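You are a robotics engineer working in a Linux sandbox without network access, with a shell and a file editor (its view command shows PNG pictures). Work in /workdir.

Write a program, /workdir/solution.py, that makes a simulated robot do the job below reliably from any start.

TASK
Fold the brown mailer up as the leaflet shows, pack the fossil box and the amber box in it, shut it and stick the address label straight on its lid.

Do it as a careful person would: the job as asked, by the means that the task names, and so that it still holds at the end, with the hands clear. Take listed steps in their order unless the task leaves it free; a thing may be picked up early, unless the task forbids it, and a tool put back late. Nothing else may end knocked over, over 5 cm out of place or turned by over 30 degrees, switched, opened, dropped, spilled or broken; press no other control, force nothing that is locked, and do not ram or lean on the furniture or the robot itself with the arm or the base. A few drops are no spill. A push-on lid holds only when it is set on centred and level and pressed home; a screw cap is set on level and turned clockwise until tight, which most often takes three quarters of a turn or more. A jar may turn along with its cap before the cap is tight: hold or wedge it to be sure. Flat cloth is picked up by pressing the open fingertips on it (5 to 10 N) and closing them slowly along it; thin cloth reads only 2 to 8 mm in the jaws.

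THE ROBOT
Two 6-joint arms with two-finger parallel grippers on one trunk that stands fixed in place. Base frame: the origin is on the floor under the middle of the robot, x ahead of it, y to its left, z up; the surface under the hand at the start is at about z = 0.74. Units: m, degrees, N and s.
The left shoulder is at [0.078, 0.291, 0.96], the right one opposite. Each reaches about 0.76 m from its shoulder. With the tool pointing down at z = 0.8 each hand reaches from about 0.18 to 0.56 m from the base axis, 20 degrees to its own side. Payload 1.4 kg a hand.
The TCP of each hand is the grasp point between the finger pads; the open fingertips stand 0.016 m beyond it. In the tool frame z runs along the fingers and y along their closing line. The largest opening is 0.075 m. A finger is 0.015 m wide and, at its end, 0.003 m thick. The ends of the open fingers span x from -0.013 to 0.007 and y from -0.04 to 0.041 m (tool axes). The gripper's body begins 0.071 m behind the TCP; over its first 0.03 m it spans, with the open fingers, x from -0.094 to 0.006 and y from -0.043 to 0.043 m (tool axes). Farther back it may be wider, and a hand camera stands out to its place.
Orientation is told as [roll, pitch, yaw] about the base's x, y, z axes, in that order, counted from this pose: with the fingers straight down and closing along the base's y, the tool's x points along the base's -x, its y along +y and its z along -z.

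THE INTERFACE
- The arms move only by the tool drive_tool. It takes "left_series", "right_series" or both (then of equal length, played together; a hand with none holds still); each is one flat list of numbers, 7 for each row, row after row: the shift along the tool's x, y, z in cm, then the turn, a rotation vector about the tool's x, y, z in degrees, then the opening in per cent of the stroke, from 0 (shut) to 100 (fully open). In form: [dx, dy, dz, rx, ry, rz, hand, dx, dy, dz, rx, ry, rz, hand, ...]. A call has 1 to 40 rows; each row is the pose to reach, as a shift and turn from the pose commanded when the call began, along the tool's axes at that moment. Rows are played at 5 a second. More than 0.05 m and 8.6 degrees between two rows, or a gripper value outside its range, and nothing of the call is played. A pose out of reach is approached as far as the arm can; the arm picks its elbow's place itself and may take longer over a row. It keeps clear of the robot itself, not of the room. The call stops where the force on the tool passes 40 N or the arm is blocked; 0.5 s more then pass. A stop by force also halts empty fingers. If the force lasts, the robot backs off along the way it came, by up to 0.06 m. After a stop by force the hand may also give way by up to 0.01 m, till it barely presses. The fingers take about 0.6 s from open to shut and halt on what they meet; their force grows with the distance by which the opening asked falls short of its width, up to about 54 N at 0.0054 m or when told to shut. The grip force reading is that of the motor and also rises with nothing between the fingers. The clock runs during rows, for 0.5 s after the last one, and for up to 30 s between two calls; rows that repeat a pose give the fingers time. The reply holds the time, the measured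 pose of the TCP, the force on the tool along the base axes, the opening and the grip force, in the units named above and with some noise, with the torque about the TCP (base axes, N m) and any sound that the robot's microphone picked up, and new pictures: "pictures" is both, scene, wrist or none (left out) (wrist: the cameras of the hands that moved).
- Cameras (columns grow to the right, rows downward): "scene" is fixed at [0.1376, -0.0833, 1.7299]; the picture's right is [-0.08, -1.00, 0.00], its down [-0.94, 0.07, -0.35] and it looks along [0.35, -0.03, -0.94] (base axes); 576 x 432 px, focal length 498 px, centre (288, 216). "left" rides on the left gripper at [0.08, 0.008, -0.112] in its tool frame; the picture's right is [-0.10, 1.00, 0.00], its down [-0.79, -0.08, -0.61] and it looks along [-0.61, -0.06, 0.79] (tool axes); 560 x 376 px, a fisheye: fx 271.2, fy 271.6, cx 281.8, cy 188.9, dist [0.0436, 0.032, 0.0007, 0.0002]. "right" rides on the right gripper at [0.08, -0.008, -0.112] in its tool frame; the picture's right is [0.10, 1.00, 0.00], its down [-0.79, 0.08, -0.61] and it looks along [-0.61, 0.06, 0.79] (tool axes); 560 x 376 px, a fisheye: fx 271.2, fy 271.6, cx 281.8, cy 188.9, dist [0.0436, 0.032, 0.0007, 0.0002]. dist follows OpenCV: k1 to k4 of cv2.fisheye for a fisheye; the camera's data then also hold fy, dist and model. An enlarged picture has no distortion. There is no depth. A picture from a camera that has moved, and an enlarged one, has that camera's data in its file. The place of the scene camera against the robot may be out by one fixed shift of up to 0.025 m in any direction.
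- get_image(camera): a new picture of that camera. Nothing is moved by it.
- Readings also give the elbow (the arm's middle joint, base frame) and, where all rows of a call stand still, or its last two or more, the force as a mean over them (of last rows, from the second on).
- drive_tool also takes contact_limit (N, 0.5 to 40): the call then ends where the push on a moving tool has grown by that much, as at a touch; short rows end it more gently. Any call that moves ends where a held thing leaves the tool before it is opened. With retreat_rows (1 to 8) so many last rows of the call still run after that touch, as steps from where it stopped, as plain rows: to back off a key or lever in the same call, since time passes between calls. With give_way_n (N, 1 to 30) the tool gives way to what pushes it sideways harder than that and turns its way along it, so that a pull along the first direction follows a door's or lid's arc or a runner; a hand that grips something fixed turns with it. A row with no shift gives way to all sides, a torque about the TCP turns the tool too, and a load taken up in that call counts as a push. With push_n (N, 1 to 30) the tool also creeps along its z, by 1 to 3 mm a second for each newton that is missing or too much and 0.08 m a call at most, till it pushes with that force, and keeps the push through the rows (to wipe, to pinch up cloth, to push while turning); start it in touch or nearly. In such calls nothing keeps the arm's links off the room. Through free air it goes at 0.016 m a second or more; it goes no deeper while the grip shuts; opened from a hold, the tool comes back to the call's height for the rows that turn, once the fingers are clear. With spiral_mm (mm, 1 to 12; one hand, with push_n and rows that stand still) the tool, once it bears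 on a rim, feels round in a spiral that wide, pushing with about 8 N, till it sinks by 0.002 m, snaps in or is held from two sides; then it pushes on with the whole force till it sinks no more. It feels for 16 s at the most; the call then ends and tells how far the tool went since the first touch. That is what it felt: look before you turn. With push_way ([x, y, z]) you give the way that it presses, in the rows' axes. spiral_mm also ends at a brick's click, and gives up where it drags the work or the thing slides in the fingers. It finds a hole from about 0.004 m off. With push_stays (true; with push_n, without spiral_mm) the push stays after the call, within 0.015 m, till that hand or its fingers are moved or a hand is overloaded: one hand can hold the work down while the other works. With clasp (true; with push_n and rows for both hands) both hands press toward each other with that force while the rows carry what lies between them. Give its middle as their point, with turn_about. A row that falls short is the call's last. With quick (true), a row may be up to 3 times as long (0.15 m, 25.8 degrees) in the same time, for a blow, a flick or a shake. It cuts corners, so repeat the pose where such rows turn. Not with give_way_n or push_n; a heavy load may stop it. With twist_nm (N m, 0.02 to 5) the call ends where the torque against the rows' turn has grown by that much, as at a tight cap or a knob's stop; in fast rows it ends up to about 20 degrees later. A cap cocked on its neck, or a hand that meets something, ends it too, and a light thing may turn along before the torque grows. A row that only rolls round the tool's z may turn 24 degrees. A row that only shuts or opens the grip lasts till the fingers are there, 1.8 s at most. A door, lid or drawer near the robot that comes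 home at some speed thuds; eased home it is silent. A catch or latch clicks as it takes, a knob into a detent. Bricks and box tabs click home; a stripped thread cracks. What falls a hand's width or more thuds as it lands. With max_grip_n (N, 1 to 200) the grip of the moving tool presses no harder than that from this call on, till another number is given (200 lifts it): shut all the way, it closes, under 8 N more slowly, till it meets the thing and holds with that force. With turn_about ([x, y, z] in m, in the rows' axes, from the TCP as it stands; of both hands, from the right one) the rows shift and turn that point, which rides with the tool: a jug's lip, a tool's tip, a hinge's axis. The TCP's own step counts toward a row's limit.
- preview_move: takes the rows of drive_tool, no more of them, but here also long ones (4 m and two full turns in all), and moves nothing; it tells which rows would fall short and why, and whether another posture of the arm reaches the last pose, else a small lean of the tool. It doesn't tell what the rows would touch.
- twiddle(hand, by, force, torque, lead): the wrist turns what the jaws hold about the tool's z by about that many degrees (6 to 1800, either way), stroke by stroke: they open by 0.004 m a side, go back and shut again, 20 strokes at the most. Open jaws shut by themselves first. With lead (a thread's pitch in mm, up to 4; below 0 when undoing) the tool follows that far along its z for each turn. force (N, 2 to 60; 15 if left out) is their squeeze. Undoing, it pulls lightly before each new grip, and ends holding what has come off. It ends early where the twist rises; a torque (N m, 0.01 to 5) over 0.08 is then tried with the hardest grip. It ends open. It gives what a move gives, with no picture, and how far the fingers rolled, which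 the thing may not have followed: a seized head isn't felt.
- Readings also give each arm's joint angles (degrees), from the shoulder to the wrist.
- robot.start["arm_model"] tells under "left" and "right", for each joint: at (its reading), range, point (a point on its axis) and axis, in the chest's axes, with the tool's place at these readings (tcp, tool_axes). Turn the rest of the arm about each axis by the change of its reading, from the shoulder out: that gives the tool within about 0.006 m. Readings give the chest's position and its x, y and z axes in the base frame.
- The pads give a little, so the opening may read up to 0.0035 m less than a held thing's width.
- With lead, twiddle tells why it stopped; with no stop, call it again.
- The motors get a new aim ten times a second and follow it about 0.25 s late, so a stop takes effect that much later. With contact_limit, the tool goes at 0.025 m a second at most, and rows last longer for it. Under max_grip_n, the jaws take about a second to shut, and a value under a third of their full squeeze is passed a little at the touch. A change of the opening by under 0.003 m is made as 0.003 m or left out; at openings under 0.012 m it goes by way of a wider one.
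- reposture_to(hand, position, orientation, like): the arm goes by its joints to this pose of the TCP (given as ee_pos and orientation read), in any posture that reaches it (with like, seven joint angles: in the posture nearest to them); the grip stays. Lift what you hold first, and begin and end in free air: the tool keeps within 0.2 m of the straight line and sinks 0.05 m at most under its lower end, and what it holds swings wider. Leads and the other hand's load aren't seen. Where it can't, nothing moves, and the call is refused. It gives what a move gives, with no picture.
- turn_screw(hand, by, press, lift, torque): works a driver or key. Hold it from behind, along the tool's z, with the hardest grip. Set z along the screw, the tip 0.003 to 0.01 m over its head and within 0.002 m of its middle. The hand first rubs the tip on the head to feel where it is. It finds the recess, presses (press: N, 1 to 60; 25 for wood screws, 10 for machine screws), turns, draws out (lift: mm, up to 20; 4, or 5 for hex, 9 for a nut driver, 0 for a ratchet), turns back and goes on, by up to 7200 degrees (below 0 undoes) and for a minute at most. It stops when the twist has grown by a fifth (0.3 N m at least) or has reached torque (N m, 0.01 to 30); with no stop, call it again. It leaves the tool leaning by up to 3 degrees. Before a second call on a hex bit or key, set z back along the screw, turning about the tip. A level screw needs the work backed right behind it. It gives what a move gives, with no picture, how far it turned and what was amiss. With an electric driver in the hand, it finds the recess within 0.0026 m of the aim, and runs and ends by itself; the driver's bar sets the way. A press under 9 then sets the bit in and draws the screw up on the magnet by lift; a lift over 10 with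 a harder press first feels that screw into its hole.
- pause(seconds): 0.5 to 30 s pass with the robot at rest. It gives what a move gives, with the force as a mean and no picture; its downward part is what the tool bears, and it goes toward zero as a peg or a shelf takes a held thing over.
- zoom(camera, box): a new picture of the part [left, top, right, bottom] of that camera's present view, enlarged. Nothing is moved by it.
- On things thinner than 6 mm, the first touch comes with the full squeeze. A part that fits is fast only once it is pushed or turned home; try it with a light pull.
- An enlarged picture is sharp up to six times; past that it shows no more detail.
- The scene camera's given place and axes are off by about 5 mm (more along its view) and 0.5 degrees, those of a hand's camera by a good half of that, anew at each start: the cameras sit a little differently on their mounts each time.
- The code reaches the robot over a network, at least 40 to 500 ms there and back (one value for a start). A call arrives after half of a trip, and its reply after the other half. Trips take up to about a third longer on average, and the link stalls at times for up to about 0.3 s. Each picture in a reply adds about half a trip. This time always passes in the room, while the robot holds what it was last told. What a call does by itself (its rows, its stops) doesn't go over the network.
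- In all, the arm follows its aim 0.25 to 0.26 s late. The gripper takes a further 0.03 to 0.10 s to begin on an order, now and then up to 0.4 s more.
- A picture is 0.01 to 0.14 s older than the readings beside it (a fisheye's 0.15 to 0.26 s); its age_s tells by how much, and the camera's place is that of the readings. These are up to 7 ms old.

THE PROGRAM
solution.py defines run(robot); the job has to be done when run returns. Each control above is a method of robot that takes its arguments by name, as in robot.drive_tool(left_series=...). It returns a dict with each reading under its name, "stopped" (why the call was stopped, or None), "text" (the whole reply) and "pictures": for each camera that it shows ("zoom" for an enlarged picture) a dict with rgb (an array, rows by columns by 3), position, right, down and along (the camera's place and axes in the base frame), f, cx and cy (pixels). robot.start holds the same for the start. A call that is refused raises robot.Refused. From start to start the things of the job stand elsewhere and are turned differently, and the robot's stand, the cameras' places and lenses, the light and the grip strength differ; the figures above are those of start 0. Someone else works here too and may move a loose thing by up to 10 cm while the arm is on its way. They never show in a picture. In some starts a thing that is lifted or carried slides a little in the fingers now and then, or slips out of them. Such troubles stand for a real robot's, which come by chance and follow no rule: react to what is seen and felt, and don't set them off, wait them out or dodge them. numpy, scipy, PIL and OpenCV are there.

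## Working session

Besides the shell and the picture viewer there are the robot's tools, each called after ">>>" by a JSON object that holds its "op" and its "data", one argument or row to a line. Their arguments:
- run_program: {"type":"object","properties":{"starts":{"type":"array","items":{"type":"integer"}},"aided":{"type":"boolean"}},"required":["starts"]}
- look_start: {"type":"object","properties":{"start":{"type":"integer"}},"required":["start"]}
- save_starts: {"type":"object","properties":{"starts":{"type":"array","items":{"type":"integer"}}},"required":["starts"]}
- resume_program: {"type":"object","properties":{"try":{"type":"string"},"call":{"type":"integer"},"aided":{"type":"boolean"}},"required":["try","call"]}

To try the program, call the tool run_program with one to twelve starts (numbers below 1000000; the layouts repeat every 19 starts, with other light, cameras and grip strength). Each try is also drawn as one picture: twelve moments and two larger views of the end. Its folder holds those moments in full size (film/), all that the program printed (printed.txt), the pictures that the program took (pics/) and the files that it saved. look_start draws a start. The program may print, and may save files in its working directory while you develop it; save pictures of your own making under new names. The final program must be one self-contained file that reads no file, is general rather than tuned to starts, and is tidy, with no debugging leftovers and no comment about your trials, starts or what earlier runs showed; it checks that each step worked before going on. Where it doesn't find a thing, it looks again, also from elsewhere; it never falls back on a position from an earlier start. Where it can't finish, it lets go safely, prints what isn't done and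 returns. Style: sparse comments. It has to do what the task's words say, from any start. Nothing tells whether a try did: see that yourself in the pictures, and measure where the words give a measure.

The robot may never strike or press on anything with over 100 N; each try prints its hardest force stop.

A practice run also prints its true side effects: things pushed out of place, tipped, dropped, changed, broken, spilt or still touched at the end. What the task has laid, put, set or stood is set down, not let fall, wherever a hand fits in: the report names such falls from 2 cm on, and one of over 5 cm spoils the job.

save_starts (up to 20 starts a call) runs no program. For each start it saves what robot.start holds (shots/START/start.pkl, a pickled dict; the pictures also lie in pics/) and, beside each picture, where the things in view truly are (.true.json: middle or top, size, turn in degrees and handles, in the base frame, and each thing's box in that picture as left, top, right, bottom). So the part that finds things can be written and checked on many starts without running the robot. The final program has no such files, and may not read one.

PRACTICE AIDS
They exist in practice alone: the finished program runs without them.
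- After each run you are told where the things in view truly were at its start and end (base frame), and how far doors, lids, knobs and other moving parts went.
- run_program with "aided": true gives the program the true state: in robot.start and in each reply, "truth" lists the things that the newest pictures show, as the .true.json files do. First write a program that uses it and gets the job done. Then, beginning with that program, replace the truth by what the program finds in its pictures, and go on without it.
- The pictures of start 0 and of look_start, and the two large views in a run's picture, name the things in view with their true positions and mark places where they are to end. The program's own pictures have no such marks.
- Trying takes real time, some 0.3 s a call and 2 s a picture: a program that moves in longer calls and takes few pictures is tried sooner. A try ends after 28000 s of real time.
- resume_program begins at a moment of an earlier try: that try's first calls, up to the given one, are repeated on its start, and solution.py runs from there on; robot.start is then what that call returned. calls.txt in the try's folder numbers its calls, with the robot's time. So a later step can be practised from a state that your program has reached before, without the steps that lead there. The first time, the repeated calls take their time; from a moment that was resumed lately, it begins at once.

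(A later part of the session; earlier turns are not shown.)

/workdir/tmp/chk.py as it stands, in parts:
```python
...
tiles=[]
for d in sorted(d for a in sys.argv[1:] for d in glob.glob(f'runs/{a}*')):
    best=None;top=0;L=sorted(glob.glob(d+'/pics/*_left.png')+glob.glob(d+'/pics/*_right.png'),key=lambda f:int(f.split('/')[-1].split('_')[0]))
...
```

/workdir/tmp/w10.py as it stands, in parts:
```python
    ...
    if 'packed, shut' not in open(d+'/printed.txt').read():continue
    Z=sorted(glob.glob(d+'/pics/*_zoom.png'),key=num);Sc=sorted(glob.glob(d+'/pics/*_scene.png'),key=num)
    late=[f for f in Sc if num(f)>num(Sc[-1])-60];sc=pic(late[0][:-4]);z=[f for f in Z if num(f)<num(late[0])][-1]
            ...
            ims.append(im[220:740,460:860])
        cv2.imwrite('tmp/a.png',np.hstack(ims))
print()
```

>>> {"op": "run_program", "data": {
  "starts": [3049,4009,4010,4011,4012,4013,4014,4015,4016,4017,4018,4019]
}}

```text
start 3049: the program ran to its end; ended at 1446 s after 514 calls; force stops 0; side effects: none; picture: runs/117_start3049/film.png
truly, at the start (base frame, m): brown mailer middle [0.462, 0.128, 0.741], turned -85.0 degrees; fossil box middle [0.604, 0.326, 0.753], turned -169.0 degrees; brown mailer inside top [0.466, 0.129, 0.743], turned -85.0 degrees; amber box middle [0.586, 0.42, 0.753], turned -169.0 degrees; address label middle [0.502, -0.253, 0.815], turned -50.0 degrees; brown mailer right front ear middle [0.388, 0.016, 0.741], turned to -0.0 degrees (shut 90.0, open 0.0); brown mailer front wall middle [0.379, 0.122, 0.741], turned to 0.0 degrees (shut 90.0, open 0.0); brown mailer right outer wall middle [0.471, 0.013, 0.741], turned to -0.0 degrees (shut 90.0, open 0.0); brown mailer right wall top middle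 [0.474, -0.019, 0.741], turned to 0.0 degrees (shut 90.0, open 0.0); brown mailer right inner wall middle [0.476, -0.052, 0.741], turned to 0.0 degrees (shut 90.0, open 0.0); brown mailer left front ear middle [0.371, 0.228, 0.741], turned to -0.0 degrees (shut 90.0, open 0.0); brown mailer right back ear middle [0.552, 0.029, 0.741], turned to 0.0 degrees (shut 90.0, open 0.0); brown mailer back wall middle [0.545, 0.135, 0.741], turned to -0.0 degrees (shut 90.0, open 0.0); brown mailer left outer wall middle [0.452, 0.244, 0.741], turned to -0.0 degrees (shut 90.0, open 0.0); label feeder middle [0.537, -0.224, 0.777], turned -50.0 degrees; brown mailer left inner wall middle [0.447, 0.308, 0.741], turned to 0.0 degrees (shut 90.0, open 0.0)
truly, at the end (base frame, m): brown mailer middle [0.424, 0.047, 0.741], turned -61.0 degrees; address label middle [0.439, 0.036, 0.8], turned -62.0 degrees
truly, parts that move: brown mailer right front ear turns from 90 (shut) to 0 (open) degrees: -0 at the start, -0 to 149.4 on the way, 89.5 at the end; brown mailer front wall turns from 90 (shut) to 0 (open) degrees: 0 at the start, 0 to 95.1 on the way, 89.4 at the end; brown mailer right outer wall turns from 90 (shut) to 0 (open) degrees: -0 at the start, -0.1 to 90.4 on the way, 89.6 at the end; brown mailer right wall top turns from 90 (shut) to 0 (open) degrees: 0 at the start, -0.2 to 99 on the way, 84.5 at the end; brown mailer right inner wall turns from 90 (shut) to 0 (open) degrees: 0 at the start, -4.9 to 112.5 on the way, 95.7 at the end; brown mailer left front ear turns from 90 (shut) to 0 (open) degrees: -0 at the start, -1.3 to 141 on the way, 89.5 at the end; brown mailer right back ear turns from 90 (shut) to 0 (open) degrees: 0 at the start, -14.6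 to 156.1 on the way, 89.5 at the end; brown mailer back wall turns from 90 (shut) to 0 (open) degrees: -0 at the start, -0 to 143.2 on the way, 91 at the end
The mailer is folded, packed, shut and labelled.

start 4009: the program ran to its end; ended at 1549 s after 510 calls; force stops 0; side effects: none; picture: runs/117_start4009/film.png
truly, at the start (base frame, m): brown mailer middle [0.432, -0.033, 0.741], turned -110.0 degrees; fossil box middle [0.532, 0.252, 0.753], turned -103.0 degrees; brown mailer inside top [0.436, -0.034, 0.743], turned -110.0 degrees; amber box middle [0.438, 0.273, 0.753], turned -103.0 degrees; address label middle [0.471, -0.367, 0.815], turned -55.0 degrees; brown mailer right wall top middle [0.383, -0.172, 0.741], turned to 0.0 degrees (shut 90.0, open 0.0); brown mailer right inner wall middle [0.372, -0.203, 0.741], turned to 0.0 degrees (shut 90.0, open 0.0); brown mailer right outer wall middle [0.394, -0.141, 0.741], turned to -0.0 degrees (shut 90.0, open 0.0); brown mailer right front ear middle [0.319, -0.105, 0.741], turned to -0.0 degrees (shut 90.0, open 0.0); brown mailer left front ear middle [0.39, 0.095, 0.741], turned to -0.0 degrees (shut 90.0, open 0.0); brown mailer right back ear middle [0.474, -0.16, 0.741], turned to 0.0 degrees (shut 90.0, open 0.0); brown mailer front wall middle [0.354, -0.005, 0.741], turned to 0.0 degrees (shut 90.0, open 0.0); brown mailer left outer wall middle [0.471, 0.076, 0.741], turned to -0.0 degrees (shut 90.0, open 0.0); brown mailer left wall top middle [0.482, 0.107, 0.741], turned to 0.0 degrees (shut 90.0, open 0.0); brown mailer left inner wall middle [0.493, 0.138, 0.741], turned to 0.0 degrees (shut 90.0, open 0.0); label feeder middle [0.508, -0.341, 0.777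], turned -55.0 degrees
truly, at the end (base frame, m): brown mailer middle [0.392, -0.008, 0.741], turned -61.0 degrees; address label middle [0.406, -0.019, 0.8], turned -61.0 degrees; label feeder middle [0.508, -0.341, 0.777], turned -55.0 degrees
truly, parts that move: brown mailer right wall top turns from 90 (shut) to 0 (open) degrees: 0 at the start, -0.2 to 99.1 on the way, 80.9 at the end; brown mailer right inner wall turns from 90 (shut) to 0 (open) degrees: 0 at the start, -4.4 to 113.7 on the way, 98.3 at the end; brown mailer right outer wall turns from 90 (shut) to 0 (open) degrees: -0 at the start, -0 to 90.5 on the way, 89.6 at the end; brown mailer right front ear turns from 90 (shut) to 0 (open) degrees: -0 at the start, -0 to 158.4 on the way, 89.5 at the end; brown mailer left front ear turns from 90 (shut) to 0 (open) degrees: -0 at the start, -1.4 to 149.7 on the way, 89.5 at the end; brown mailer right back ear turns from 90 (shut) to 0 (open) degrees: 0 at the start, -21.6 to 153.4 on the way, 89.5 at the end; brown mailer front wall turns from 90 (shut) to 0 (open) degrees: 0 at the start, 0 to 98.5 on the way, 89.4 at the end; brown mailer left outer wall turns from 90 (shut) to 0 (open) degrees: -0 at the start, -0 to 90.5 on the way, 89.6 at the end
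The mailer is folded, packed, shut and labelled.

start 4010: the program ran to its end; ended at 1354 s after 475 calls; force stops 0; side effects: none; picture: runs/117_start4010/film.png
truly, at the start (base frame, m): brown mailer middle [0.402, 0.004, 0.741], turned -125.0 degrees; fossil box middle [0.434, 0.348, 0.753], turned 109.0 degrees; brown mailer inside top [0.405, 0.002, 0.743], turned -125.0 degrees; amber box middle [0.525, 0.379, 0.753], turned 109.0 degrees; address label middle [0.468, -0.306, 0.815], turned -56.0 degrees; brown mailer right front ear middle [0.274, -0.035, 0.741], turned to -0.0 degrees (shut 90.0, open 0.0); brown mailer right wall top middle [0.317, -0.117, 0.741], turned to 0.0 degrees (shut 90.0, open 0.0); brown mailer right outer wall middle [0.336, -0.09, 0.741], turned to -0.0 degrees (shut 90.0, open 0.0); brown mailer right inner wall middle [0.298, -0.143, 0.741], turned to 0.0 degrees (shut 90.0, open 0.0); brown mailer left front ear middle [0.396, 0.139, 0.741], turned to -0.0 degrees (shut 90.0, open 0.0); brown mailer front wall middle [0.334, 0.052, 0.741], turned to 0.0 degrees (shut 90.0, open 0.0); brown mailer right back ear middle [0.408, -0.13, 0.741], turned to 0.0 degrees (shut 90.0, open 0.0); brown mailer left wall top middle [0.487, 0.126, 0.741], turned to 0.0 degrees (shut 90.0, open 0.0); brown mailer left outer wall middle [0.469, 0.099, 0.741], turned to -0.0 degrees (shut 90.0, open 0.0); brown mailer back wall middle [0.47, -0.044, 0.741], turned to -0.0 degrees (shut 90.0, open 0.0); brown mailer left inner wall middle [0.506, 0.152, 0.741], turned to 0.0 degrees (shut 90.0, open 0.0)
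truly, at the end (base frame, m): brown mailer middle [0.415, 0.016, 0.741], turned -61.0 degrees; address label middle [0.43, 0.005, 0.8], turned -61.0 degrees; swap tray middle [0.478, 0.368, 0.746], turned 106.0 degrees
truly, parts that move: brown mailer right front ear turns from 90 (shut) to 0 (open) degrees: -0 at the start, -2.7 to 152.7 on the way, 89.7 at the end; brown mailer right wall top turns from 90 (shut) to 0 (open) degrees: 0 at the start, 0 to 98.7 on the way, 80.3 at the end; brown mailer right outer wall turns from 90 (shut) to 0 (open) degrees: -0 at the start, -0 to 90.5 on the way, 89.6 at the end; brown mailer right inner wall turns from 90 (shut) to 0 (open) degrees: 0 at the start, -4.1 to 112.7 on the way, 98.9 at the end; brown mailer left front ear turns from 90 (shut) to 0 (open) degrees: -0 at the start, -0 to 149.5 on the way, 89.5 at the end; brown mailer front wall turns from 90 (shut) to 0 (open) degrees: 0 at the start, 0 to 94.8 on the way, 89.4 at the end; brown mailer right back ear turns from 90 (shut) to 0 (open) degrees: 0 at the start, -27.1 to 161.7 on the way, 89.5 at the end; brown mailer left wall top turns from 90 (shut) to 0 (open) degrees: 0 at the start, -0.2 to 99.4 on the way, 81.1 at the end
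The mailer is folded, packed, shut and labelled.

start 4011: the program ran to its end; ended at 1375 s after 486 calls; force stops 0; side effects: none; picture: runs/117_start4011/film.png
truly, at the start (base frame, m): brown mailer middle [0.372, 0.057, 0.741], turned -115.0 degrees; fossil box middle [0.441, 0.336, 0.753], turned -99.0 degrees; brown mailer inside top [0.376, 0.055, 0.743], turned -115.0 degrees; amber box middle [0.346, 0.351, 0.753], turned -99.0 degrees; address label middle [0.432, -0.24, 0.815], turned -81.0 degrees; brown mailer right front ear middle [0.253, -0.005, 0.741], turned to -0.0 degrees (shut 90.0, open 0.0); brown mailer left front ear middle [0.342, 0.187, 0.741], turned to -0.0 degrees (shut 90.0, open 0.0); brown mailer right outer wall middle [0.324, -0.048, 0.741], turned to -0.0 degrees (shut 90.0, open 0.0); brown mailer right wall top middle [0.31, -0.078, 0.741], turned to 0.0 degrees (shut 90.0, open 0.0); brown mailer right inner wall middle [0.296, -0.107, 0.741], turned to 0.0 degrees (shut 90.0, open 0.0); brown mailer left outer wall middle [0.421, 0.161, 0.741], turned to -0.0 degrees (shut 90.0, open 0.0); brown mailer left wall top middle [0.435, 0.191, 0.741], turned to 0.0 degrees (shut 90.0, open 0.0); brown mailer front wall middle [0.297, 0.092, 0.741], turned to 0.0 degrees (shut 90.0, open 0.0); brown mailer left inner wall middle [0.448, 0.22, 0.741], turned to 0.0 degrees (shut 90.0, open 0.0); brown mailer right back ear middle [0.402, -0.074, 0.741], turned to 0.0 degrees (shut 90.0, open 0.0); swap tray middle [0.394, 0.343, 0.746], turned -99.0 degrees
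truly, at the end (base frame, m): brown mailer middle [0.413, 0.055, 0.741], turned -62.0 degrees; address label middle [0.423, 0.041, 0.8], turned -62.0 degrees; swap tray middle [0.393, 0.344, 0.746], turned -99.0 degrees; yellow t-shirt middle [0.606, -0.475, 0.785], its own corners (two of the hem, then the upper outer ends) [[0.604, -0.538, 0.747], [0.601, -0.486, 0.746], [0.702, -0.419, 0.746], [0.523, -0.524, 0.746]], the middle of its top edge [0.63, -0.422, 0.761], 16% lying open
truly, parts that move: brown mailer right front ear turns from 90 (shut) to 0 (open) degrees: -0 at the start, -0 to 144 on the way, 89.5 at the end; brown mailer left front ear turns from 90 (shut) to 0 (open) degrees: -0 at the start, -4.8 to 153.8 on the way, 89.5 at the end; brown mailer right outer wall turns from 90 (shut) to 0 (open) degrees: -0 at the start, -0.1 to 90.5 on the way, 89.6 at the end; brown mailer right wall top turns from 90 (shut) to 0 (open) degrees: 0 at the start, -0.1 to 99.2 on the way, 82.2 at the end; brown mailer right inner wall turns from 90 (shut) to 0 (open) degrees: 0 at the start, -3.2 to 112.6 on the way, 97 at the end; brown mailer left outer wall turns from 90 (shut) to 0 (open) degrees: -0 at the start, -0 to 90.5 on the way, 89.6 at the end; brown mailer left wall top turns from 90 (shut) to 0 (open) degrees: 0 at the start, 0 to 98.9 on the way, 81.2 at the end; brown mailer front wall turns from 90 (shut) to 0 (open) degrees: 0 at the start, 0 to 91.3 on the way, 89.4 at the end
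The mailer is folded, packed, shut and labelled.

start 4012: the program ran to its end; ended at 1334 s after 457 calls; force stops 0; side effects: none; picture: runs/117_start4012/film.png
truly, at the start (base frame, m): brown mailer middle [0.395, -0.011, 0.741], turned -62.0 degrees; fossil box middle [0.474, 0.287, 0.753], turned 103.0 degrees; brown mailer inside top [0.399, -0.009, 0.743], turned -62.0 degrees; amber box middle [0.568, 0.308, 0.753], turned 103.0 degrees; address label middle [0.524, -0.32, 0.815], turned -125.0 degrees; brown mailer front wall middle [0.322, -0.05, 0.741], turned to 0.0 degrees (shut 90.0, open 0.0); brown mailer left inner wall middle [0.311, 0.149, 0.741], turned to 0.0 degrees (shut 90.0, open 0.0); brown mailer left wall top middle [0.326, 0.12, 0.741], turned to 0.0 degrees (shut 90.0, open 0.0); brown mailer right front ear middle [0.372, -0.143, 0.741], turned to -0.0 degrees (shut 90.0, open 0.0); brown mailer left outer wall middle [0.341, 0.091, 0.741], turned to -0.0 degrees (shut 90.0, open 0.0); brown mailer left back ear middle [0.418, 0.121, 0.741], turned to 0.0 degrees (shut 90.0, open 0.0); brown mailer right outer wall middle [0.449, -0.113, 0.741], turned to -0.0 degrees (shut 90.0, open 0.0); brown mailer left front ear middle [0.273, 0.044, 0.741], turned to -0.0 degrees (shut 90.0, open 0.0); brown mailer right wall top middle [0.464, -0.142, 0.741], turned to 0.0 degrees (shut 90.0, open 0.0); brown mailer left lid wing middle [0.497, 0.151, 0.741], turned to 0.0 degrees (shut 90.0, open 0.0); brown mailer right inner wall middle [0.48, -0.171, 0.741], turned to 0.0 degrees (shut 90.0, open 0.0)
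truly, at the end (base frame, m): brown mailer middle [0.404, 0.038, 0.741], turned -60.0 degrees; address label middle [0.417, 0.025, 0.8], turned -60.0 degrees
truly, parts that move: brown mailer front wall turns from 90 (shut) to 0 (open) degrees: 0 at the start, 0 to 96.4 on the way, 89.3 at the end; brown mailer left inner wall turns from 90 (shut) to 0 (open) degrees: 0 at the start, -3.8 to 113.3 on the way, 96.3 at the end; brown mailer left wall top turns from 90 (shut) to 0 (open) degrees: 0 at the start, 0 to 98.9 on the way, 83 at the end; brown mailer right front ear turns from 90 (shut) to 0 (open) degrees: -0 at the start, -0 to 144.5 on the way, 89.5 at the end; brown mailer left outer wall turns from 90 (shut) to 0 (open) degrees: -0 at the start, -0 to 90.4 on the way, 89.6 at the end; brown mailer left back ear turns from 90 (shut) to 0 (open) degrees: 0 at the start, -22.1 to 151.6 on the way, 89.5 at the end; brown mailer right outer wall turns from 90 (shut) to 0 (open) degrees: -0 at the start, -0.1 to 90.5 on the way, 89.6 at the end; brown mailer left front ear turns from 90 (shut) to 0 (open) degrees: -0 at the start, -2.7 to 144.5 on the way, 89.5 at the end
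The mailer is folded, packed, shut and labelled.

start 4013: the program ran to its end; ended at 1607 s after 544 calls; force stops 0; side effects: none; picture: runs/117_start4013/film.png
truly, at the start (base frame, m): brown mailer middle [0.25, 0.08, 0.741], turned -114.0 degrees; fossil box middle [0.328, 0.365, 0.753], turned 96.0 degrees; brown mailer inside top [0.254, 0.078, 0.743], turned -114.0 degrees; amber box middle [0.423, 0.376, 0.753], turned 96.0 degrees; address label middle [0.345, -0.302, 0.815], turned -98.0 degrees; brown mailer right back ear middle [0.281, -0.051, 0.741], turned to 0.0 degrees (shut 90.0, open 0.0); brown mailer left inner wall middle [0.324, 0.244, 0.741], turned to 0.0 degrees (shut 90.0, open 0.0); brown mailer left wall top middle [0.311, 0.215, 0.741], turned to 0.0 degrees (shut 90.0, open 0.0); brown mailer right outer wall middle [0.203, -0.026, 0.741], turned to -0.0 degrees (shut 90.0, open 0.0); brown mailer right wall top middle [0.189, -0.056, 0.741], turned to 0.0 degrees (shut 90.0, open 0.0); brown mailer right lid wing middle [0.362, -0.076, 0.741], turned to 0.0 degrees (shut 90.0, open 0.0); brown mailer left outer wall middle [0.298, 0.185, 0.741], turned to -0.0 degrees (shut 90.0, open 0.0); brown mailer left front ear middle [0.219, 0.21, 0.741], turned to -0.0 degrees (shut 90.0, open 0.0); brown mailer back wall middle [0.326, 0.045, 0.741], turned to -0.0 degrees (shut 90.0, open 0.0); brown mailer right inner wall middle [0.176, -0.085, 0.741], turned to 0.0 degrees (shut 90.0, open 0.0); swap tray middle [0.375, 0.37, 0.746], turned 96.0 degrees
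truly, at the end (base frame, m): brown mailer middle [0.404, 0.019, 0.741], turned -59.0 degrees; address label middle [0.415, 0.008, 0.8], turned -59.0 degrees; swap tray middle [0.375, 0.37, 0.746], turned 96.0 degrees; label feeder middle [0.39, -0.308, 0.777], turned -98.0 degrees; yellow t-shirt middle [0.556, -0.475, 0.785], its own corners (two of the hem, then the upper outer ends) [[0.554, -0.538, 0.747], [0.551, -0.486, 0.746], [0.652, -0.419, 0.746], [0.473, -0.524, 0.746]], the middle of its top edge [0.58, -0.422, 0.761], 16% lying open; washing trug middle [0.56, -0.477, 0.775], turned -90.0 degrees
truly, parts that move: brown mailer right back ear turns from 90 (shut) to 0 (open) degrees: 0 at the start, -20 to 154.1 on the way, 89.5 at the end; brown mailer left inner wall turns from 90 (shut) to 0 (open) degrees: 0 at the start, -4.1 to 111.8 on the way, 98 at the end; brown mailer left wall top turns from 90 (shut) to 0 (open) degrees: 0 at the start, -0.3 to 99 on the way, 81.2 at the end; brown mailer right outer wall turns from 90 (shut) to 0 (open) degrees: -0 at the start, -0 to 90.5 on the way, 89.6 at the end; brown mailer right wall top turns from 90 (shut) to 0 (open) degrees: 0 at the start, -3.2 to 98.6 on the way, 81.1 at the end; brown mailer right lid wing turns from 90 (shut) to 0 (open) degrees: 0 at the start, 0 to 157.4 on the way, 94.2 at the end; brown mailer left outer wall turns from 90 (shut) to 0 (open) degrees: -0 at the start, -0.2 to 90.6 on the way, 89.6 at the end; brown mailer left front ear turns from 90 (shut) to 0 (open) degrees: -0 at the start, -0 to 155.3 on the way, 89.5 at the end
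The mailer is folded, packed, shut and labelled.

start 4014: the program ran to its end; ended at 1516 s after 487 calls; force stops 0; side effects: none; picture: runs/117_start4014/film.png
truly, at the start (base frame, m): brown mailer middle [0.4, -0.051, 0.741], turned -121.0 degrees; fossil box middle [0.503, 0.306, 0.753], turned -79.0 degrees; brown mailer inside top [0.403, -0.053, 0.743], turned -121.0 degrees; amber box middle [0.409, 0.287, 0.753], turned -79.0 degrees; address label middle [0.451, -0.375, 0.815], turned -85.0 degrees; brown mailer right outer wall middle [0.341, -0.15, 0.741], turned to -0.0 degrees (shut 90.0, open 0.0); brown mailer right front ear middle [0.275, -0.1, 0.741], turned to -0.0 degrees (shut 90.0, open 0.0); brown mailer right wall top middle [0.324, -0.178, 0.741], turned to 0.0 degrees (shut 90.0, open 0.0); brown mailer right inner wall middle [0.307, -0.206, 0.741], turned to 0.0 degrees (shut 90.0, open 0.0); brown mailer left front ear middle [0.384, 0.082, 0.741], turned to -0.0 degrees (shut 90.0, open 0.0); brown mailer front wall middle [0.328, -0.008, 0.741], turned to 0.0 degrees (shut 90.0, open 0.0); brown mailer right back ear middle [0.416, -0.184, 0.741], turned to 0.0 degrees (shut 90.0, open 0.0); brown mailer left inner wall middle [0.492, 0.104, 0.741], turned to 0.0 degrees (shut 90.0, open 0.0); brown mailer left wall top middle [0.476, 0.077, 0.741], turned to 0.0 degrees (shut 90.0, open 0.0); swap tray middle [0.456, 0.297, 0.746], turned -79.0 degrees; brown mailer back wall middle [0.472, -0.094, 0.741], turned to -0.0 degrees (shut 90.0, open 0.0)
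truly, at the end (base frame, m): brown mailer middle [0.411, 0.014, 0.741], turned -61.0 degrees; address label middle [0.426, 0.0, 0.8], turned -61.0 degrees; label feeder middle [0.497, -0.371, 0.777], turned -85.0 degrees; swap tray middle [0.457, 0.297, 0.746], turned -79.0 degrees
truly, parts that move: brown mailer right outer wall turns from 90 (shut) to 0 (open) degrees: -0 at the start, -0 to 90.4 on the way, 89.6 at the end; brown mailer right front ear turns from 90 (shut) to 0 (open) degrees: -0 at the start, -2.5 to 145.7 on the way, 89.5 at the end; brown mailer right wall top turns from 90 (shut) to 0 (open) degrees: 0 at the start, 0 to 98.7 on the way, 80.8 at the end; brown mailer right inner wall turns from 90 (shut) to 0 (open) degrees: 0 at the start, -3 to 110.8 on the way, 98.4 at the end; brown mailer left front ear turns from 90 (shut) to 0 (open) degrees: -0 at the start, -0 to 146.2 on the way, 89.5 at the end; brown mailer front wall turns from 90 (shut) to 0 (open) degrees: 0 at the start, 0 to 96.1 on the way, 89.4 at the end; brown mailer right back ear turns from 90 (shut) to 0 (open) degrees: 0 at the start, -27.6 to 156.7 on the way, 89.5 at the end; brown mailer left inner wall turns from 90 (shut) to 0 (open) degrees: 0 at the start, -4.1 to 110.9 on the way, 97.5 at the end
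The mailer is folded, packed, shut and labelled.

start 4015: the program ran to its end; ended at 1406 s after 498 calls; force stops 0; side effects: none; picture: runs/117_start4015/film.png
truly, at the start (base frame, m): brown mailer middle [0.313, 0.094, 0.741], turned -62.0 degrees; fossil box middle [0.307, 0.371, 0.753], turned 81.0 degrees; brown mailer inside top [0.316, 0.096, 0.743], turned -62.0 degrees; amber box middle [0.402, 0.355, 0.753], turned 81.0 degrees; address label middle [0.344, -0.268, 0.815], turned -69.0 degrees; brown mailer right front ear middle [0.291, -0.038, 0.741], turned to -0.0 degrees (shut 90.0, open 0.0); brown mailer front wall middle [0.239, 0.055, 0.741], turned to 0.0 degrees (shut 90.0, open 0.0); brown mailer right outer wall middle [0.367, -0.008, 0.741], turned to -0.0 degrees (shut 90.0, open 0.0); brown mailer right wall top middle [0.383, -0.037, 0.741], turned to 0.0 degrees (shut 90.0, open 0.0); brown mailer right inner wall middle [0.398, -0.065, 0.741], turned to 0.0 degrees (shut 90.0, open 0.0); brown mailer right back ear middle [0.435, 0.04, 0.741], turned to 0.0 degrees (shut 90.0, open 0.0); brown mailer left front ear middle [0.19, 0.149, 0.741], turned to -0.0 degrees (shut 90.0, open 0.0); brown mailer back wall middle [0.386, 0.134, 0.741], turned to -0.0 degrees (shut 90.0, open 0.0); brown mailer left outer wall middle [0.258, 0.196, 0.741], turned to -0.0 degrees (shut 90.0, open 0.0); brown mailer left back ear middle [0.335, 0.226, 0.741], turned to 0.0 degrees (shut 90.0, open 0.0); brown mailer left wall top middle [0.242, 0.225, 0.741], turned to 0.0 degrees (shut 90.0, open 0.0)
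truly, at the end (base frame, m): address label middle [0.431, 0.036, 0.8], turned -61.0 degrees; label feeder middle [0.386, -0.252, 0.777], turned -69.0 degrees; yellow t-shirt middle [0.556, -0.475, 0.785], its own corners (two of the hem, then the upper outer ends) [[0.554, -0.538, 0.747], [0.551, -0.486, 0.746], [0.652, -0.419, 0.746], [0.473, -0.524, 0.746]], the middle of its top edge [0.58, -0.422, 0.761], 16% lying open; washing trug middle [0.56, -0.477, 0.775], turned -90.0 degrees; swap tray middle [0.356, 0.372, 0.746], turned 85.0 degrees
truly, parts that move: brown mailer right front ear turns from 90 (shut) to 0 (open) degrees: -0 at the start, -1.4 to 145.9 on the way, 89.5 at the end; brown mailer front wall turns from 90 (shut) to 0 (open) degrees: 0 at the start, 0 to 94.9 on the way, 89.3 at the end; brown mailer right outer wall turns from 90 (shut) to 0 (open) degrees: -0 at the start, -0 to 90.4 on the way, 89.5 at the end; brown mailer right wall top turns from 90 (shut) to 0 (open) degrees: 0 at the start, 0 to 98.7 on the way, 88.2 at the end; brown mailer right inner wall turns from 90 (shut) to 0 (open) degrees: 0 at the start, -3.3 to 112.4 on the way, 91.1 at the end; brown mailer right back ear turns from 90 (shut) to 0 (open) degrees: 0 at the start, -20.2 to 149.6 on the way, 89.5 at the end; brown mailer left front ear turns from 90 (shut) to 0 (open) degrees: -0 at the start, -0 to 152 on the way, 89.5 at the end; brown mailer back wall turns from 90 (shut) to 0 (open) degrees: -0 at the start, -0 to 145 on the way, 91.1 at the end
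The mailer is folded, packed, shut and labelled.

start 4016: the program ran to its end; ended at 1443 s after 540 calls; force stops 0; side effects: none; picture: runs/117_start4016/film.png
truly, at the start (base frame, m): brown mailer middle [0.242, -0.012, 0.741], turned -76.0 degrees; fossil box middle [0.417, 0.287, 0.753], turned 159.0 degrees; brown mailer inside top [0.246, -0.011, 0.743], turned -76.0 degrees; amber box middle [0.451, 0.376, 0.753], turned 159.0 degrees; address label middle [0.383, -0.359, 0.815], turned -83.0 degrees; brown mailer right back ear middle [0.348, -0.094, 0.741], turned to 0.0 degrees (shut 90.0, open 0.0); brown mailer right outer wall middle [0.271, -0.124, 0.741], turned to -0.0 degrees (shut 90.0, open 0.0); brown mailer right wall top middle [0.279, -0.155, 0.741], turned to 0.0 degrees (shut 90.0, open 0.0); brown mailer right inner wall middle [0.287, -0.187, 0.741], turned to 0.0 degrees (shut 90.0, open 0.0); swap tray middle [0.434, 0.332, 0.746], turned 159.0 degrees; brown mailer right lid wing middle [0.427, -0.063, 0.741], turned to 0.0 degrees (shut 90.0, open 0.0); brown mailer back wall middle [0.323, 0.009, 0.741], turned to -0.0 degrees (shut 90.0, open 0.0); brown mailer right front ear middle [0.189, -0.135, 0.741], turned to -0.0 degrees (shut 90.0, open 0.0); brown mailer left lid wing middle [0.379, 0.123, 0.741], turned to 0.0 degrees (shut 90.0, open 0.0); brown mailer lid middle [0.402, 0.03, 0.741], turned to -0.0 degrees (shut 90.0, open 0.0); brown mailer left back ear middle [0.295, 0.112, 0.741], turned to 0.0 degrees (shut 90.0, open 0.0)
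truly, at the end (base frame, m): brown mailer middle [0.409, 0.063, 0.741], turned -60.0 degrees; address label middle [0.427, 0.047, 0.8], turned -60.0 degrees; label feeder middle [0.428, -0.354, 0.777], turned -83.0 degrees; yellow t-shirt middle [0.556, -0.525, 0.785], its own corners (two of the hem, then the upper outer ends) [[0.554, -0.588, 0.747], [0.551, -0.536, 0.746], [0.652, -0.469, 0.746], [0.473, -0.574, 0.746]], the middle of its top edge [0.58, -0.472, 0.761], 16% lying open; swap tray middle [0.434, 0.332, 0.746], turned 159.0 degrees; washing trug middle [0.56, -0.527, 0.775], turned -90.0 degrees
truly, parts that move: brown mailer right back ear turns from 90 (shut) to 0 (open) degrees: 0 at the start, -23.7 to 144.3 on the way, 89.5 at the end; brown mailer right outer wall turns from 90 (shut) to 0 (open) degrees: -0 at the start, -0 to 90.4 on the way, 89.6 at the end; brown mailer right wall top turns from 90 (shut) to 0 (open) degrees: 0 at the start, -0.2 to 99.3 on the way, 81.8 at the end; brown mailer right inner wall turns from 90 (shut) to 0 (open) degrees: 0 at the start, -3 to 113.1 on the way, 97.4 at the end; brown mailer right lid wing turns from 90 (shut) to 0 (open) degrees: 0 at the start, -4.2 to 154 on the way, 92.2 at the end; brown mailer back wall turns from 90 (shut) to 0 (open) degrees: -0 at the start, -0 to 146.3 on the way, 91.1 at the end; brown mailer right front ear turns from 90 (shut) to 0 (open) degrees: -0 at the start, -0 to 147.4 on the way, 89.5 at the end; brown mailer left lid wing turns from 90 (shut) to 0 (open) degrees: 0 at the start, -2 to 155.5 on the way, 93.1 at the end
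The mailer is folded, packed, shut and labelled.

start 4017: the program ran to its end; ended at 1368 s after 509 calls; force stops 0; side effects: none; picture: runs/117_start4017/film.png
truly, at the start (base frame, m): brown mailer middle [0.336, -0.003, 0.741], turned -83.0 degrees; fossil box middle [0.473, 0.338, 0.753], turned 25.0 degrees; brown mailer inside top [0.34, -0.003, 0.743], turned -83.0 degrees; amber box middle [0.513, 0.251, 0.753], turned 25.0 degrees; address label middle [0.447, -0.294, 0.815], turned -124.0 degrees; brown mailer left inner wall middle [0.314, 0.176, 0.741], turned to 0.0 degrees (shut 90.0, open 0.0); brown mailer left wall top middle [0.318, 0.144, 0.741], turned to 0.0 degrees (shut 90.0, open 0.0); brown mailer left outer wall middle [0.322, 0.111, 0.741], turned to -0.0 degrees (shut 90.0, open 0.0); brown mailer left back ear middle [0.405, 0.112, 0.741], turned to 0.0 degrees (shut 90.0, open 0.0); brown mailer left front ear middle [0.242, 0.092, 0.741], turned to -0.0 degrees (shut 90.0, open 0.0); brown mailer left lid wing middle [0.489, 0.112, 0.741], turned to 0.0 degrees (shut 90.0, open 0.0); brown mailer right front ear middle [0.268, -0.119, 0.741], turned to -0.0 degrees (shut 90.0, open 0.0); brown mailer back wall middle [0.419, 0.007, 0.741], turned to -0.0 degrees (shut 90.0, open 0.0); swap tray middle [0.493, 0.294, 0.746], turned 25.0 degrees; brown mailer front wall middle [0.254, -0.013, 0.741], turned to 0.0 degrees (shut 90.0, open 0.0); brown mailer right outer wall middle [0.35, -0.118, 0.741], turned to -0.0 degrees (shut 90.0, open 0.0)
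truly, at the end (base frame, m): brown mailer middle [0.403, 0.018, 0.741], turned -60.0 degrees; address label middle [0.415, 0.002, 0.8], turned -60.0 degrees; label feeder middle [0.484, -0.319, 0.777], turned -124.0 degrees; yellow t-shirt middle [0.606, -0.525, 0.785], its own corners (two of the hem, then the upper outer ends) [[0.604, -0.588, 0.747], [0.601, -0.536, 0.746], [0.702, -0.469, 0.746], [0.523, -0.574, 0.746]], the middle of its top edge [0.63, -0.472, 0.761], 16% lying open; washing trug middle [0.61, -0.527, 0.775], turned -90.0 degrees
truly, parts that move: brown mailer left inner wall turns from 90 (shut) to 0 (open) degrees: 0 at the start, -2.6 to 111.5 on the way, 98.5 at the end; brown mailer left wall top turns from 90 (shut) to 0 (open) degrees: 0 at the start, 0 to 98.2 on the way, 80.7 at the end; brown mailer left outer wall turns from 90 (shut) to 0 (open) degrees: -0 at the start, -0 to 90.6 on the way, 89.6 at the end; brown mailer left back ear turns from 90 (shut) to 0 (open) degrees: 0 at the start, -20.4 to 149.1 on the way, 89.5 at the end; brown mailer left front ear turns from 90 (shut) to 0 (open) degrees: -0 at the start, -2.3 to 158.4 on the way, 89.5 at the end; brown mailer left lid wing turns from 90 (shut) to 0 (open) degrees: 0 at the start, -1.3 to 157.6 on the way, 94.3 at the end; brown mailer right front ear turns from 90 (shut) to 0 (open) degrees: -0 at the start, -0 to 150.8 on the way, 89.5 at the end; brown mailer back wall turns from 90 (shut) to 0 (open) degrees: -0 at the start, -0 to 145.1 on the way, 91.1 at the end
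The mailer is folded, packed, shut and labelled.

start 4018: the program ran to its end; ended at 1707 s after 549 calls; force stops 0; side effects: none; picture: runs/117_start4018/film.png
truly, at the start (base frame, m): brown mailer middle [0.462, 0.128, 0.741], turned -85.0 degrees; fossil box middle [0.604, 0.326, 0.753], turned -169.0 degrees; amber box middle [0.586, 0.42, 0.753], turned -169.0 degrees; address label middle [0.502, -0.253, 0.815], turned -50.0 degrees; brown mailer right front ear middle [0.388, 0.016, 0.741], turned to -0.0 degrees (shut 90.0, open 0.0); brown mailer left front ear middle [0.371, 0.228, 0.741], turned to -0.0 degrees (shut 90.0, open 0.0); brown mailer front wall middle [0.379, 0.122, 0.741], turned to 0.0 degrees (shut 90.0, open 0.0); brown mailer right wall top middle [0.474, -0.019, 0.741], turned to 0.0 degrees (shut 90.0, open 0.0); brown mailer right outer wall middle [0.471, 0.013, 0.741], turned to -0.0 degrees (shut 90.0, open 0.0); brown mailer right inner wall middle [0.476, -0.052, 0.741], turned to 0.0 degrees (shut 90.0, open 0.0); brown mailer left wall top middle [0.45, 0.276, 0.741], turned to 0.0 degrees (shut 90.0, open 0.0); brown mailer left inner wall middle [0.447, 0.308, 0.741], turned to 0.0 degrees (shut 90.0, open 0.0); brown mailer left outer wall middle [0.452, 0.244, 0.741], turned to -0.0 degrees (shut 90.0, open 0.0); brown mailer left back ear middle [0.535, 0.241, 0.741], turned to 0.0 degrees (shut 90.0, open 0.0); brown mailer right back ear middle [0.552, 0.029, 0.741], turned to 0.0 degrees (shut 90.0, open 0.0); label feeder middle [0.537, -0.224, 0.777], turned -50.0 degrees
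truly, at the end (base frame, m): address label middle [0.435, 0.041, 0.8], turned -60.0 degrees
truly, parts that move: brown mailer right front ear turns from 90 (shut) to 0 (open) degrees: -0 at the start, -1.3 to 152.2 on the way, 89.5 at the end; brown mailer left front ear turns from 90 (shut) to 0 (open) degrees: -0 at the start, -0 to 147.3 on the way, 89.5 at the end; brown mailer front wall turns from 90 (shut) to 0 (open) degrees: 0 at the start, 0 to 93.3 on the way, 89.4 at the end; brown mailer right wall top turns from 90 (shut) to 0 (open) degrees: 0 at the start, 0 to 98.2 on the way, 82.1 at the end; brown mailer right outer wall turns from 90 (shut) to 0 (open) degrees: -0 at the start, -0 to 90.6 on the way, 89.6 at the end; brown mailer right inner wall turns from 90 (shut) to 0 (open) degrees: 0 at the start, -3.2 to 109.7 on the way, 97.1 at the end; brown mailer left wall top turns from 90 (shut) to 0 (open) degrees: 0 at the start, -0.2 to 99.1 on the way, 81.2 at the end; brown mailer left inner wall turns from 90 (shut) to 0 (open) degrees: 0 at the start, -3.1 to 111.4 on the way, 98 at the end
The mailer is folded, packed, shut and labelled.

start 4019: the program ran to its end; ended at 1408 s after 475 calls; force stops 0; side effects: none; picture: runs/117_start4019/film.png
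truly, at the start (base frame, m): brown mailer middle [0.338, 0.067, 0.741], turned -110.0 degrees; fossil box middle [0.455, 0.383, 0.753], turned -79.0 degrees; brown mailer inside top [0.342, 0.065, 0.743], turned -110.0 degrees; amber box middle [0.361, 0.365, 0.753], turned -79.0 degrees; address label middle [0.397, -0.241, 0.815], turned -89.0 degrees; brown mailer right front ear middle [0.225, -0.005, 0.741], turned to -0.0 degrees (shut 90.0, open 0.0); brown mailer right outer wall middle [0.299, -0.042, 0.741], turned to -0.0 degrees (shut 90.0, open 0.0); brown mailer right wall top middle [0.288, -0.073, 0.741], turned to 0.0 degrees (shut 90.0, open 0.0); brown mailer right inner wall middle [0.277, -0.103, 0.741], turned to 0.0 degrees (shut 90.0, open 0.0); brown mailer front wall middle [0.26, 0.095, 0.741], turned to 0.0 degrees (shut 90.0, open 0.0); brown mailer left front ear middle [0.296, 0.194, 0.741], turned to -0.0 degrees (shut 90.0, open 0.0); brown mailer right back ear middle [0.379, -0.061, 0.741], turned to 0.0 degrees (shut 90.0, open 0.0); brown mailer left inner wall middle [0.399, 0.237, 0.741], turned to 0.0 degrees (shut 90.0, open 0.0); brown mailer left wall top middle [0.388, 0.206, 0.741], turned to 0.0 degrees (shut 90.0, open 0.0); brown mailer left outer wall middle [0.377, 0.176, 0.741], turned to -0.0 degrees (shut 90.0, open 0.0); brown mailer back wall middle [0.417, 0.039, 0.741], turned to -0.0 degrees (shut 90.0, open 0.0)
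truly, at the end (base frame, m): brown mailer middle [0.412, 0.069, 0.741], turned -61.0 degrees; address label middle [0.425, 0.052, 0.8], turned -61.0 degrees; swap tray middle [0.409, 0.374, 0.746], turned -79.0 degrees; yellow t-shirt middle [0.556, -0.475, 0.785], its own corners (two of the hem, then the upper outer ends) [[0.554, -0.538, 0.747], [0.551, -0.486, 0.746], [0.652, -0.419, 0.746], [0.473, -0.524, 0.746]], the middle of its top edge [0.58, -0.422, 0.761], 16% lying open; washing trug middle [0.56, -0.477, 0.775], turned -90.0 degrees
truly, parts that move: brown mailer right front ear turns from 90 (shut) to 0 (open) degrees: -0 at the start, -2.7 to 149.7 on the way, 89.5 at the end; brown mailer right outer wall turns from 90 (shut) to 0 (open) degrees: -0 at the start, -0 to 90.4 on the way, 89.6 at the end; brown mailer right wall top turns from 90 (shut) to 0 (open) degrees: 0 at the start, 0 to 98.7 on the way, 81.1 at the end; brown mailer right inner wall turns from 90 (shut) to 0 (open) degrees: 0 at the start, -3.4 to 112.5 on the way, 98.1 at the end; brown mailer front wall turns from 90 (shut) to 0 (open) degrees: 0 at the start, 0 to 94.6 on the way, 89.3 at the end; brown mailer left front ear turns from 90 (shut) to 0 (open) degrees: -0 at the start, -0 to 141.2 on the way, 89.5 at the end; brown mailer right back ear turns from 90 (shut) to 0 (open) degrees: 0 at the start, -20.2 to 151.9 on the way, 89.5 at the end; brown mailer left inner wall turns from 90 (shut) to 0 (open) degrees: 0 at the start, -3.3 to 110.9 on the way, 98.4 at the end
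The mailer is folded, packed, shut and labelled.
```

```bash
cd /workdir && cmp solution.py old/v117/final.py && cmp solution.py runs/117_start4019/solution.py && echo same; cat > tmp/chk2.py <<'E'
# chk2.py RUN: per try, the packed mailer after the wings are folded, and the last enlarged scene picture
import glob,sys,cv2,numpy as np
num=lambda f:int(f.split('/')[-1].split('_')[0]);tiles=[]
for d in sorted(d for a in sys.argv[1:] for d in glob.glob(f'runs/{a}*')):
    Z=sorted(glob.glob(d+'/pics/*_zoom.png'),key=num);S=sorted(glob.glob(d+'/pics/*_scene.png'),key=num)
    first=[f for f in S if num(f)>num(S[-1])-60][0];k=max(i for i,f in enumerate(Z) if num(f)<num(first));row=[]
    for f in(Z[k-1],Z[-1]):
        z=cv2.imread(f);H,W=z.shape[:2];z=cv2.resize(z[H//6:H*9//10,W//4:W*5//6],(266,250),interpolation=cv2.INTER_AREA);row.append((255*(z/255)**.7).astype('u1'))
    t=np.hstack(row);cv2.putText(t,d.split('start')[1],(3,14),0,.5,(0,255,255),1);tiles.append(t)
tiles+=[0*tiles[0]]*(-len(tiles)%3);cv2.imwrite('tmp/a.png',np.vstack([np.hstack(tiles[i:i+3]) for i in range(0,len(tiles),3)]))
E
python3 tmp/chk2.py 117; for d in runs/117_*; do echo $d $(grep -c pause $d/calls.txt) $(wc -l < $d/printed.txt); done
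```

```text
same
runs/117_start3049 13 1
runs/117_start4009 13 1
runs/117_start4010 13 1
runs/117_start4011 13 1
runs/117_start4012 13 1
runs/117_start4013 14 1
runs/117_start4014 14 1
runs/117_start4015 13 1
runs/117_start4016 13 1
runs/117_start4017 13 1
runs/117_start4018 13 1
runs/117_start4019 13 1
```

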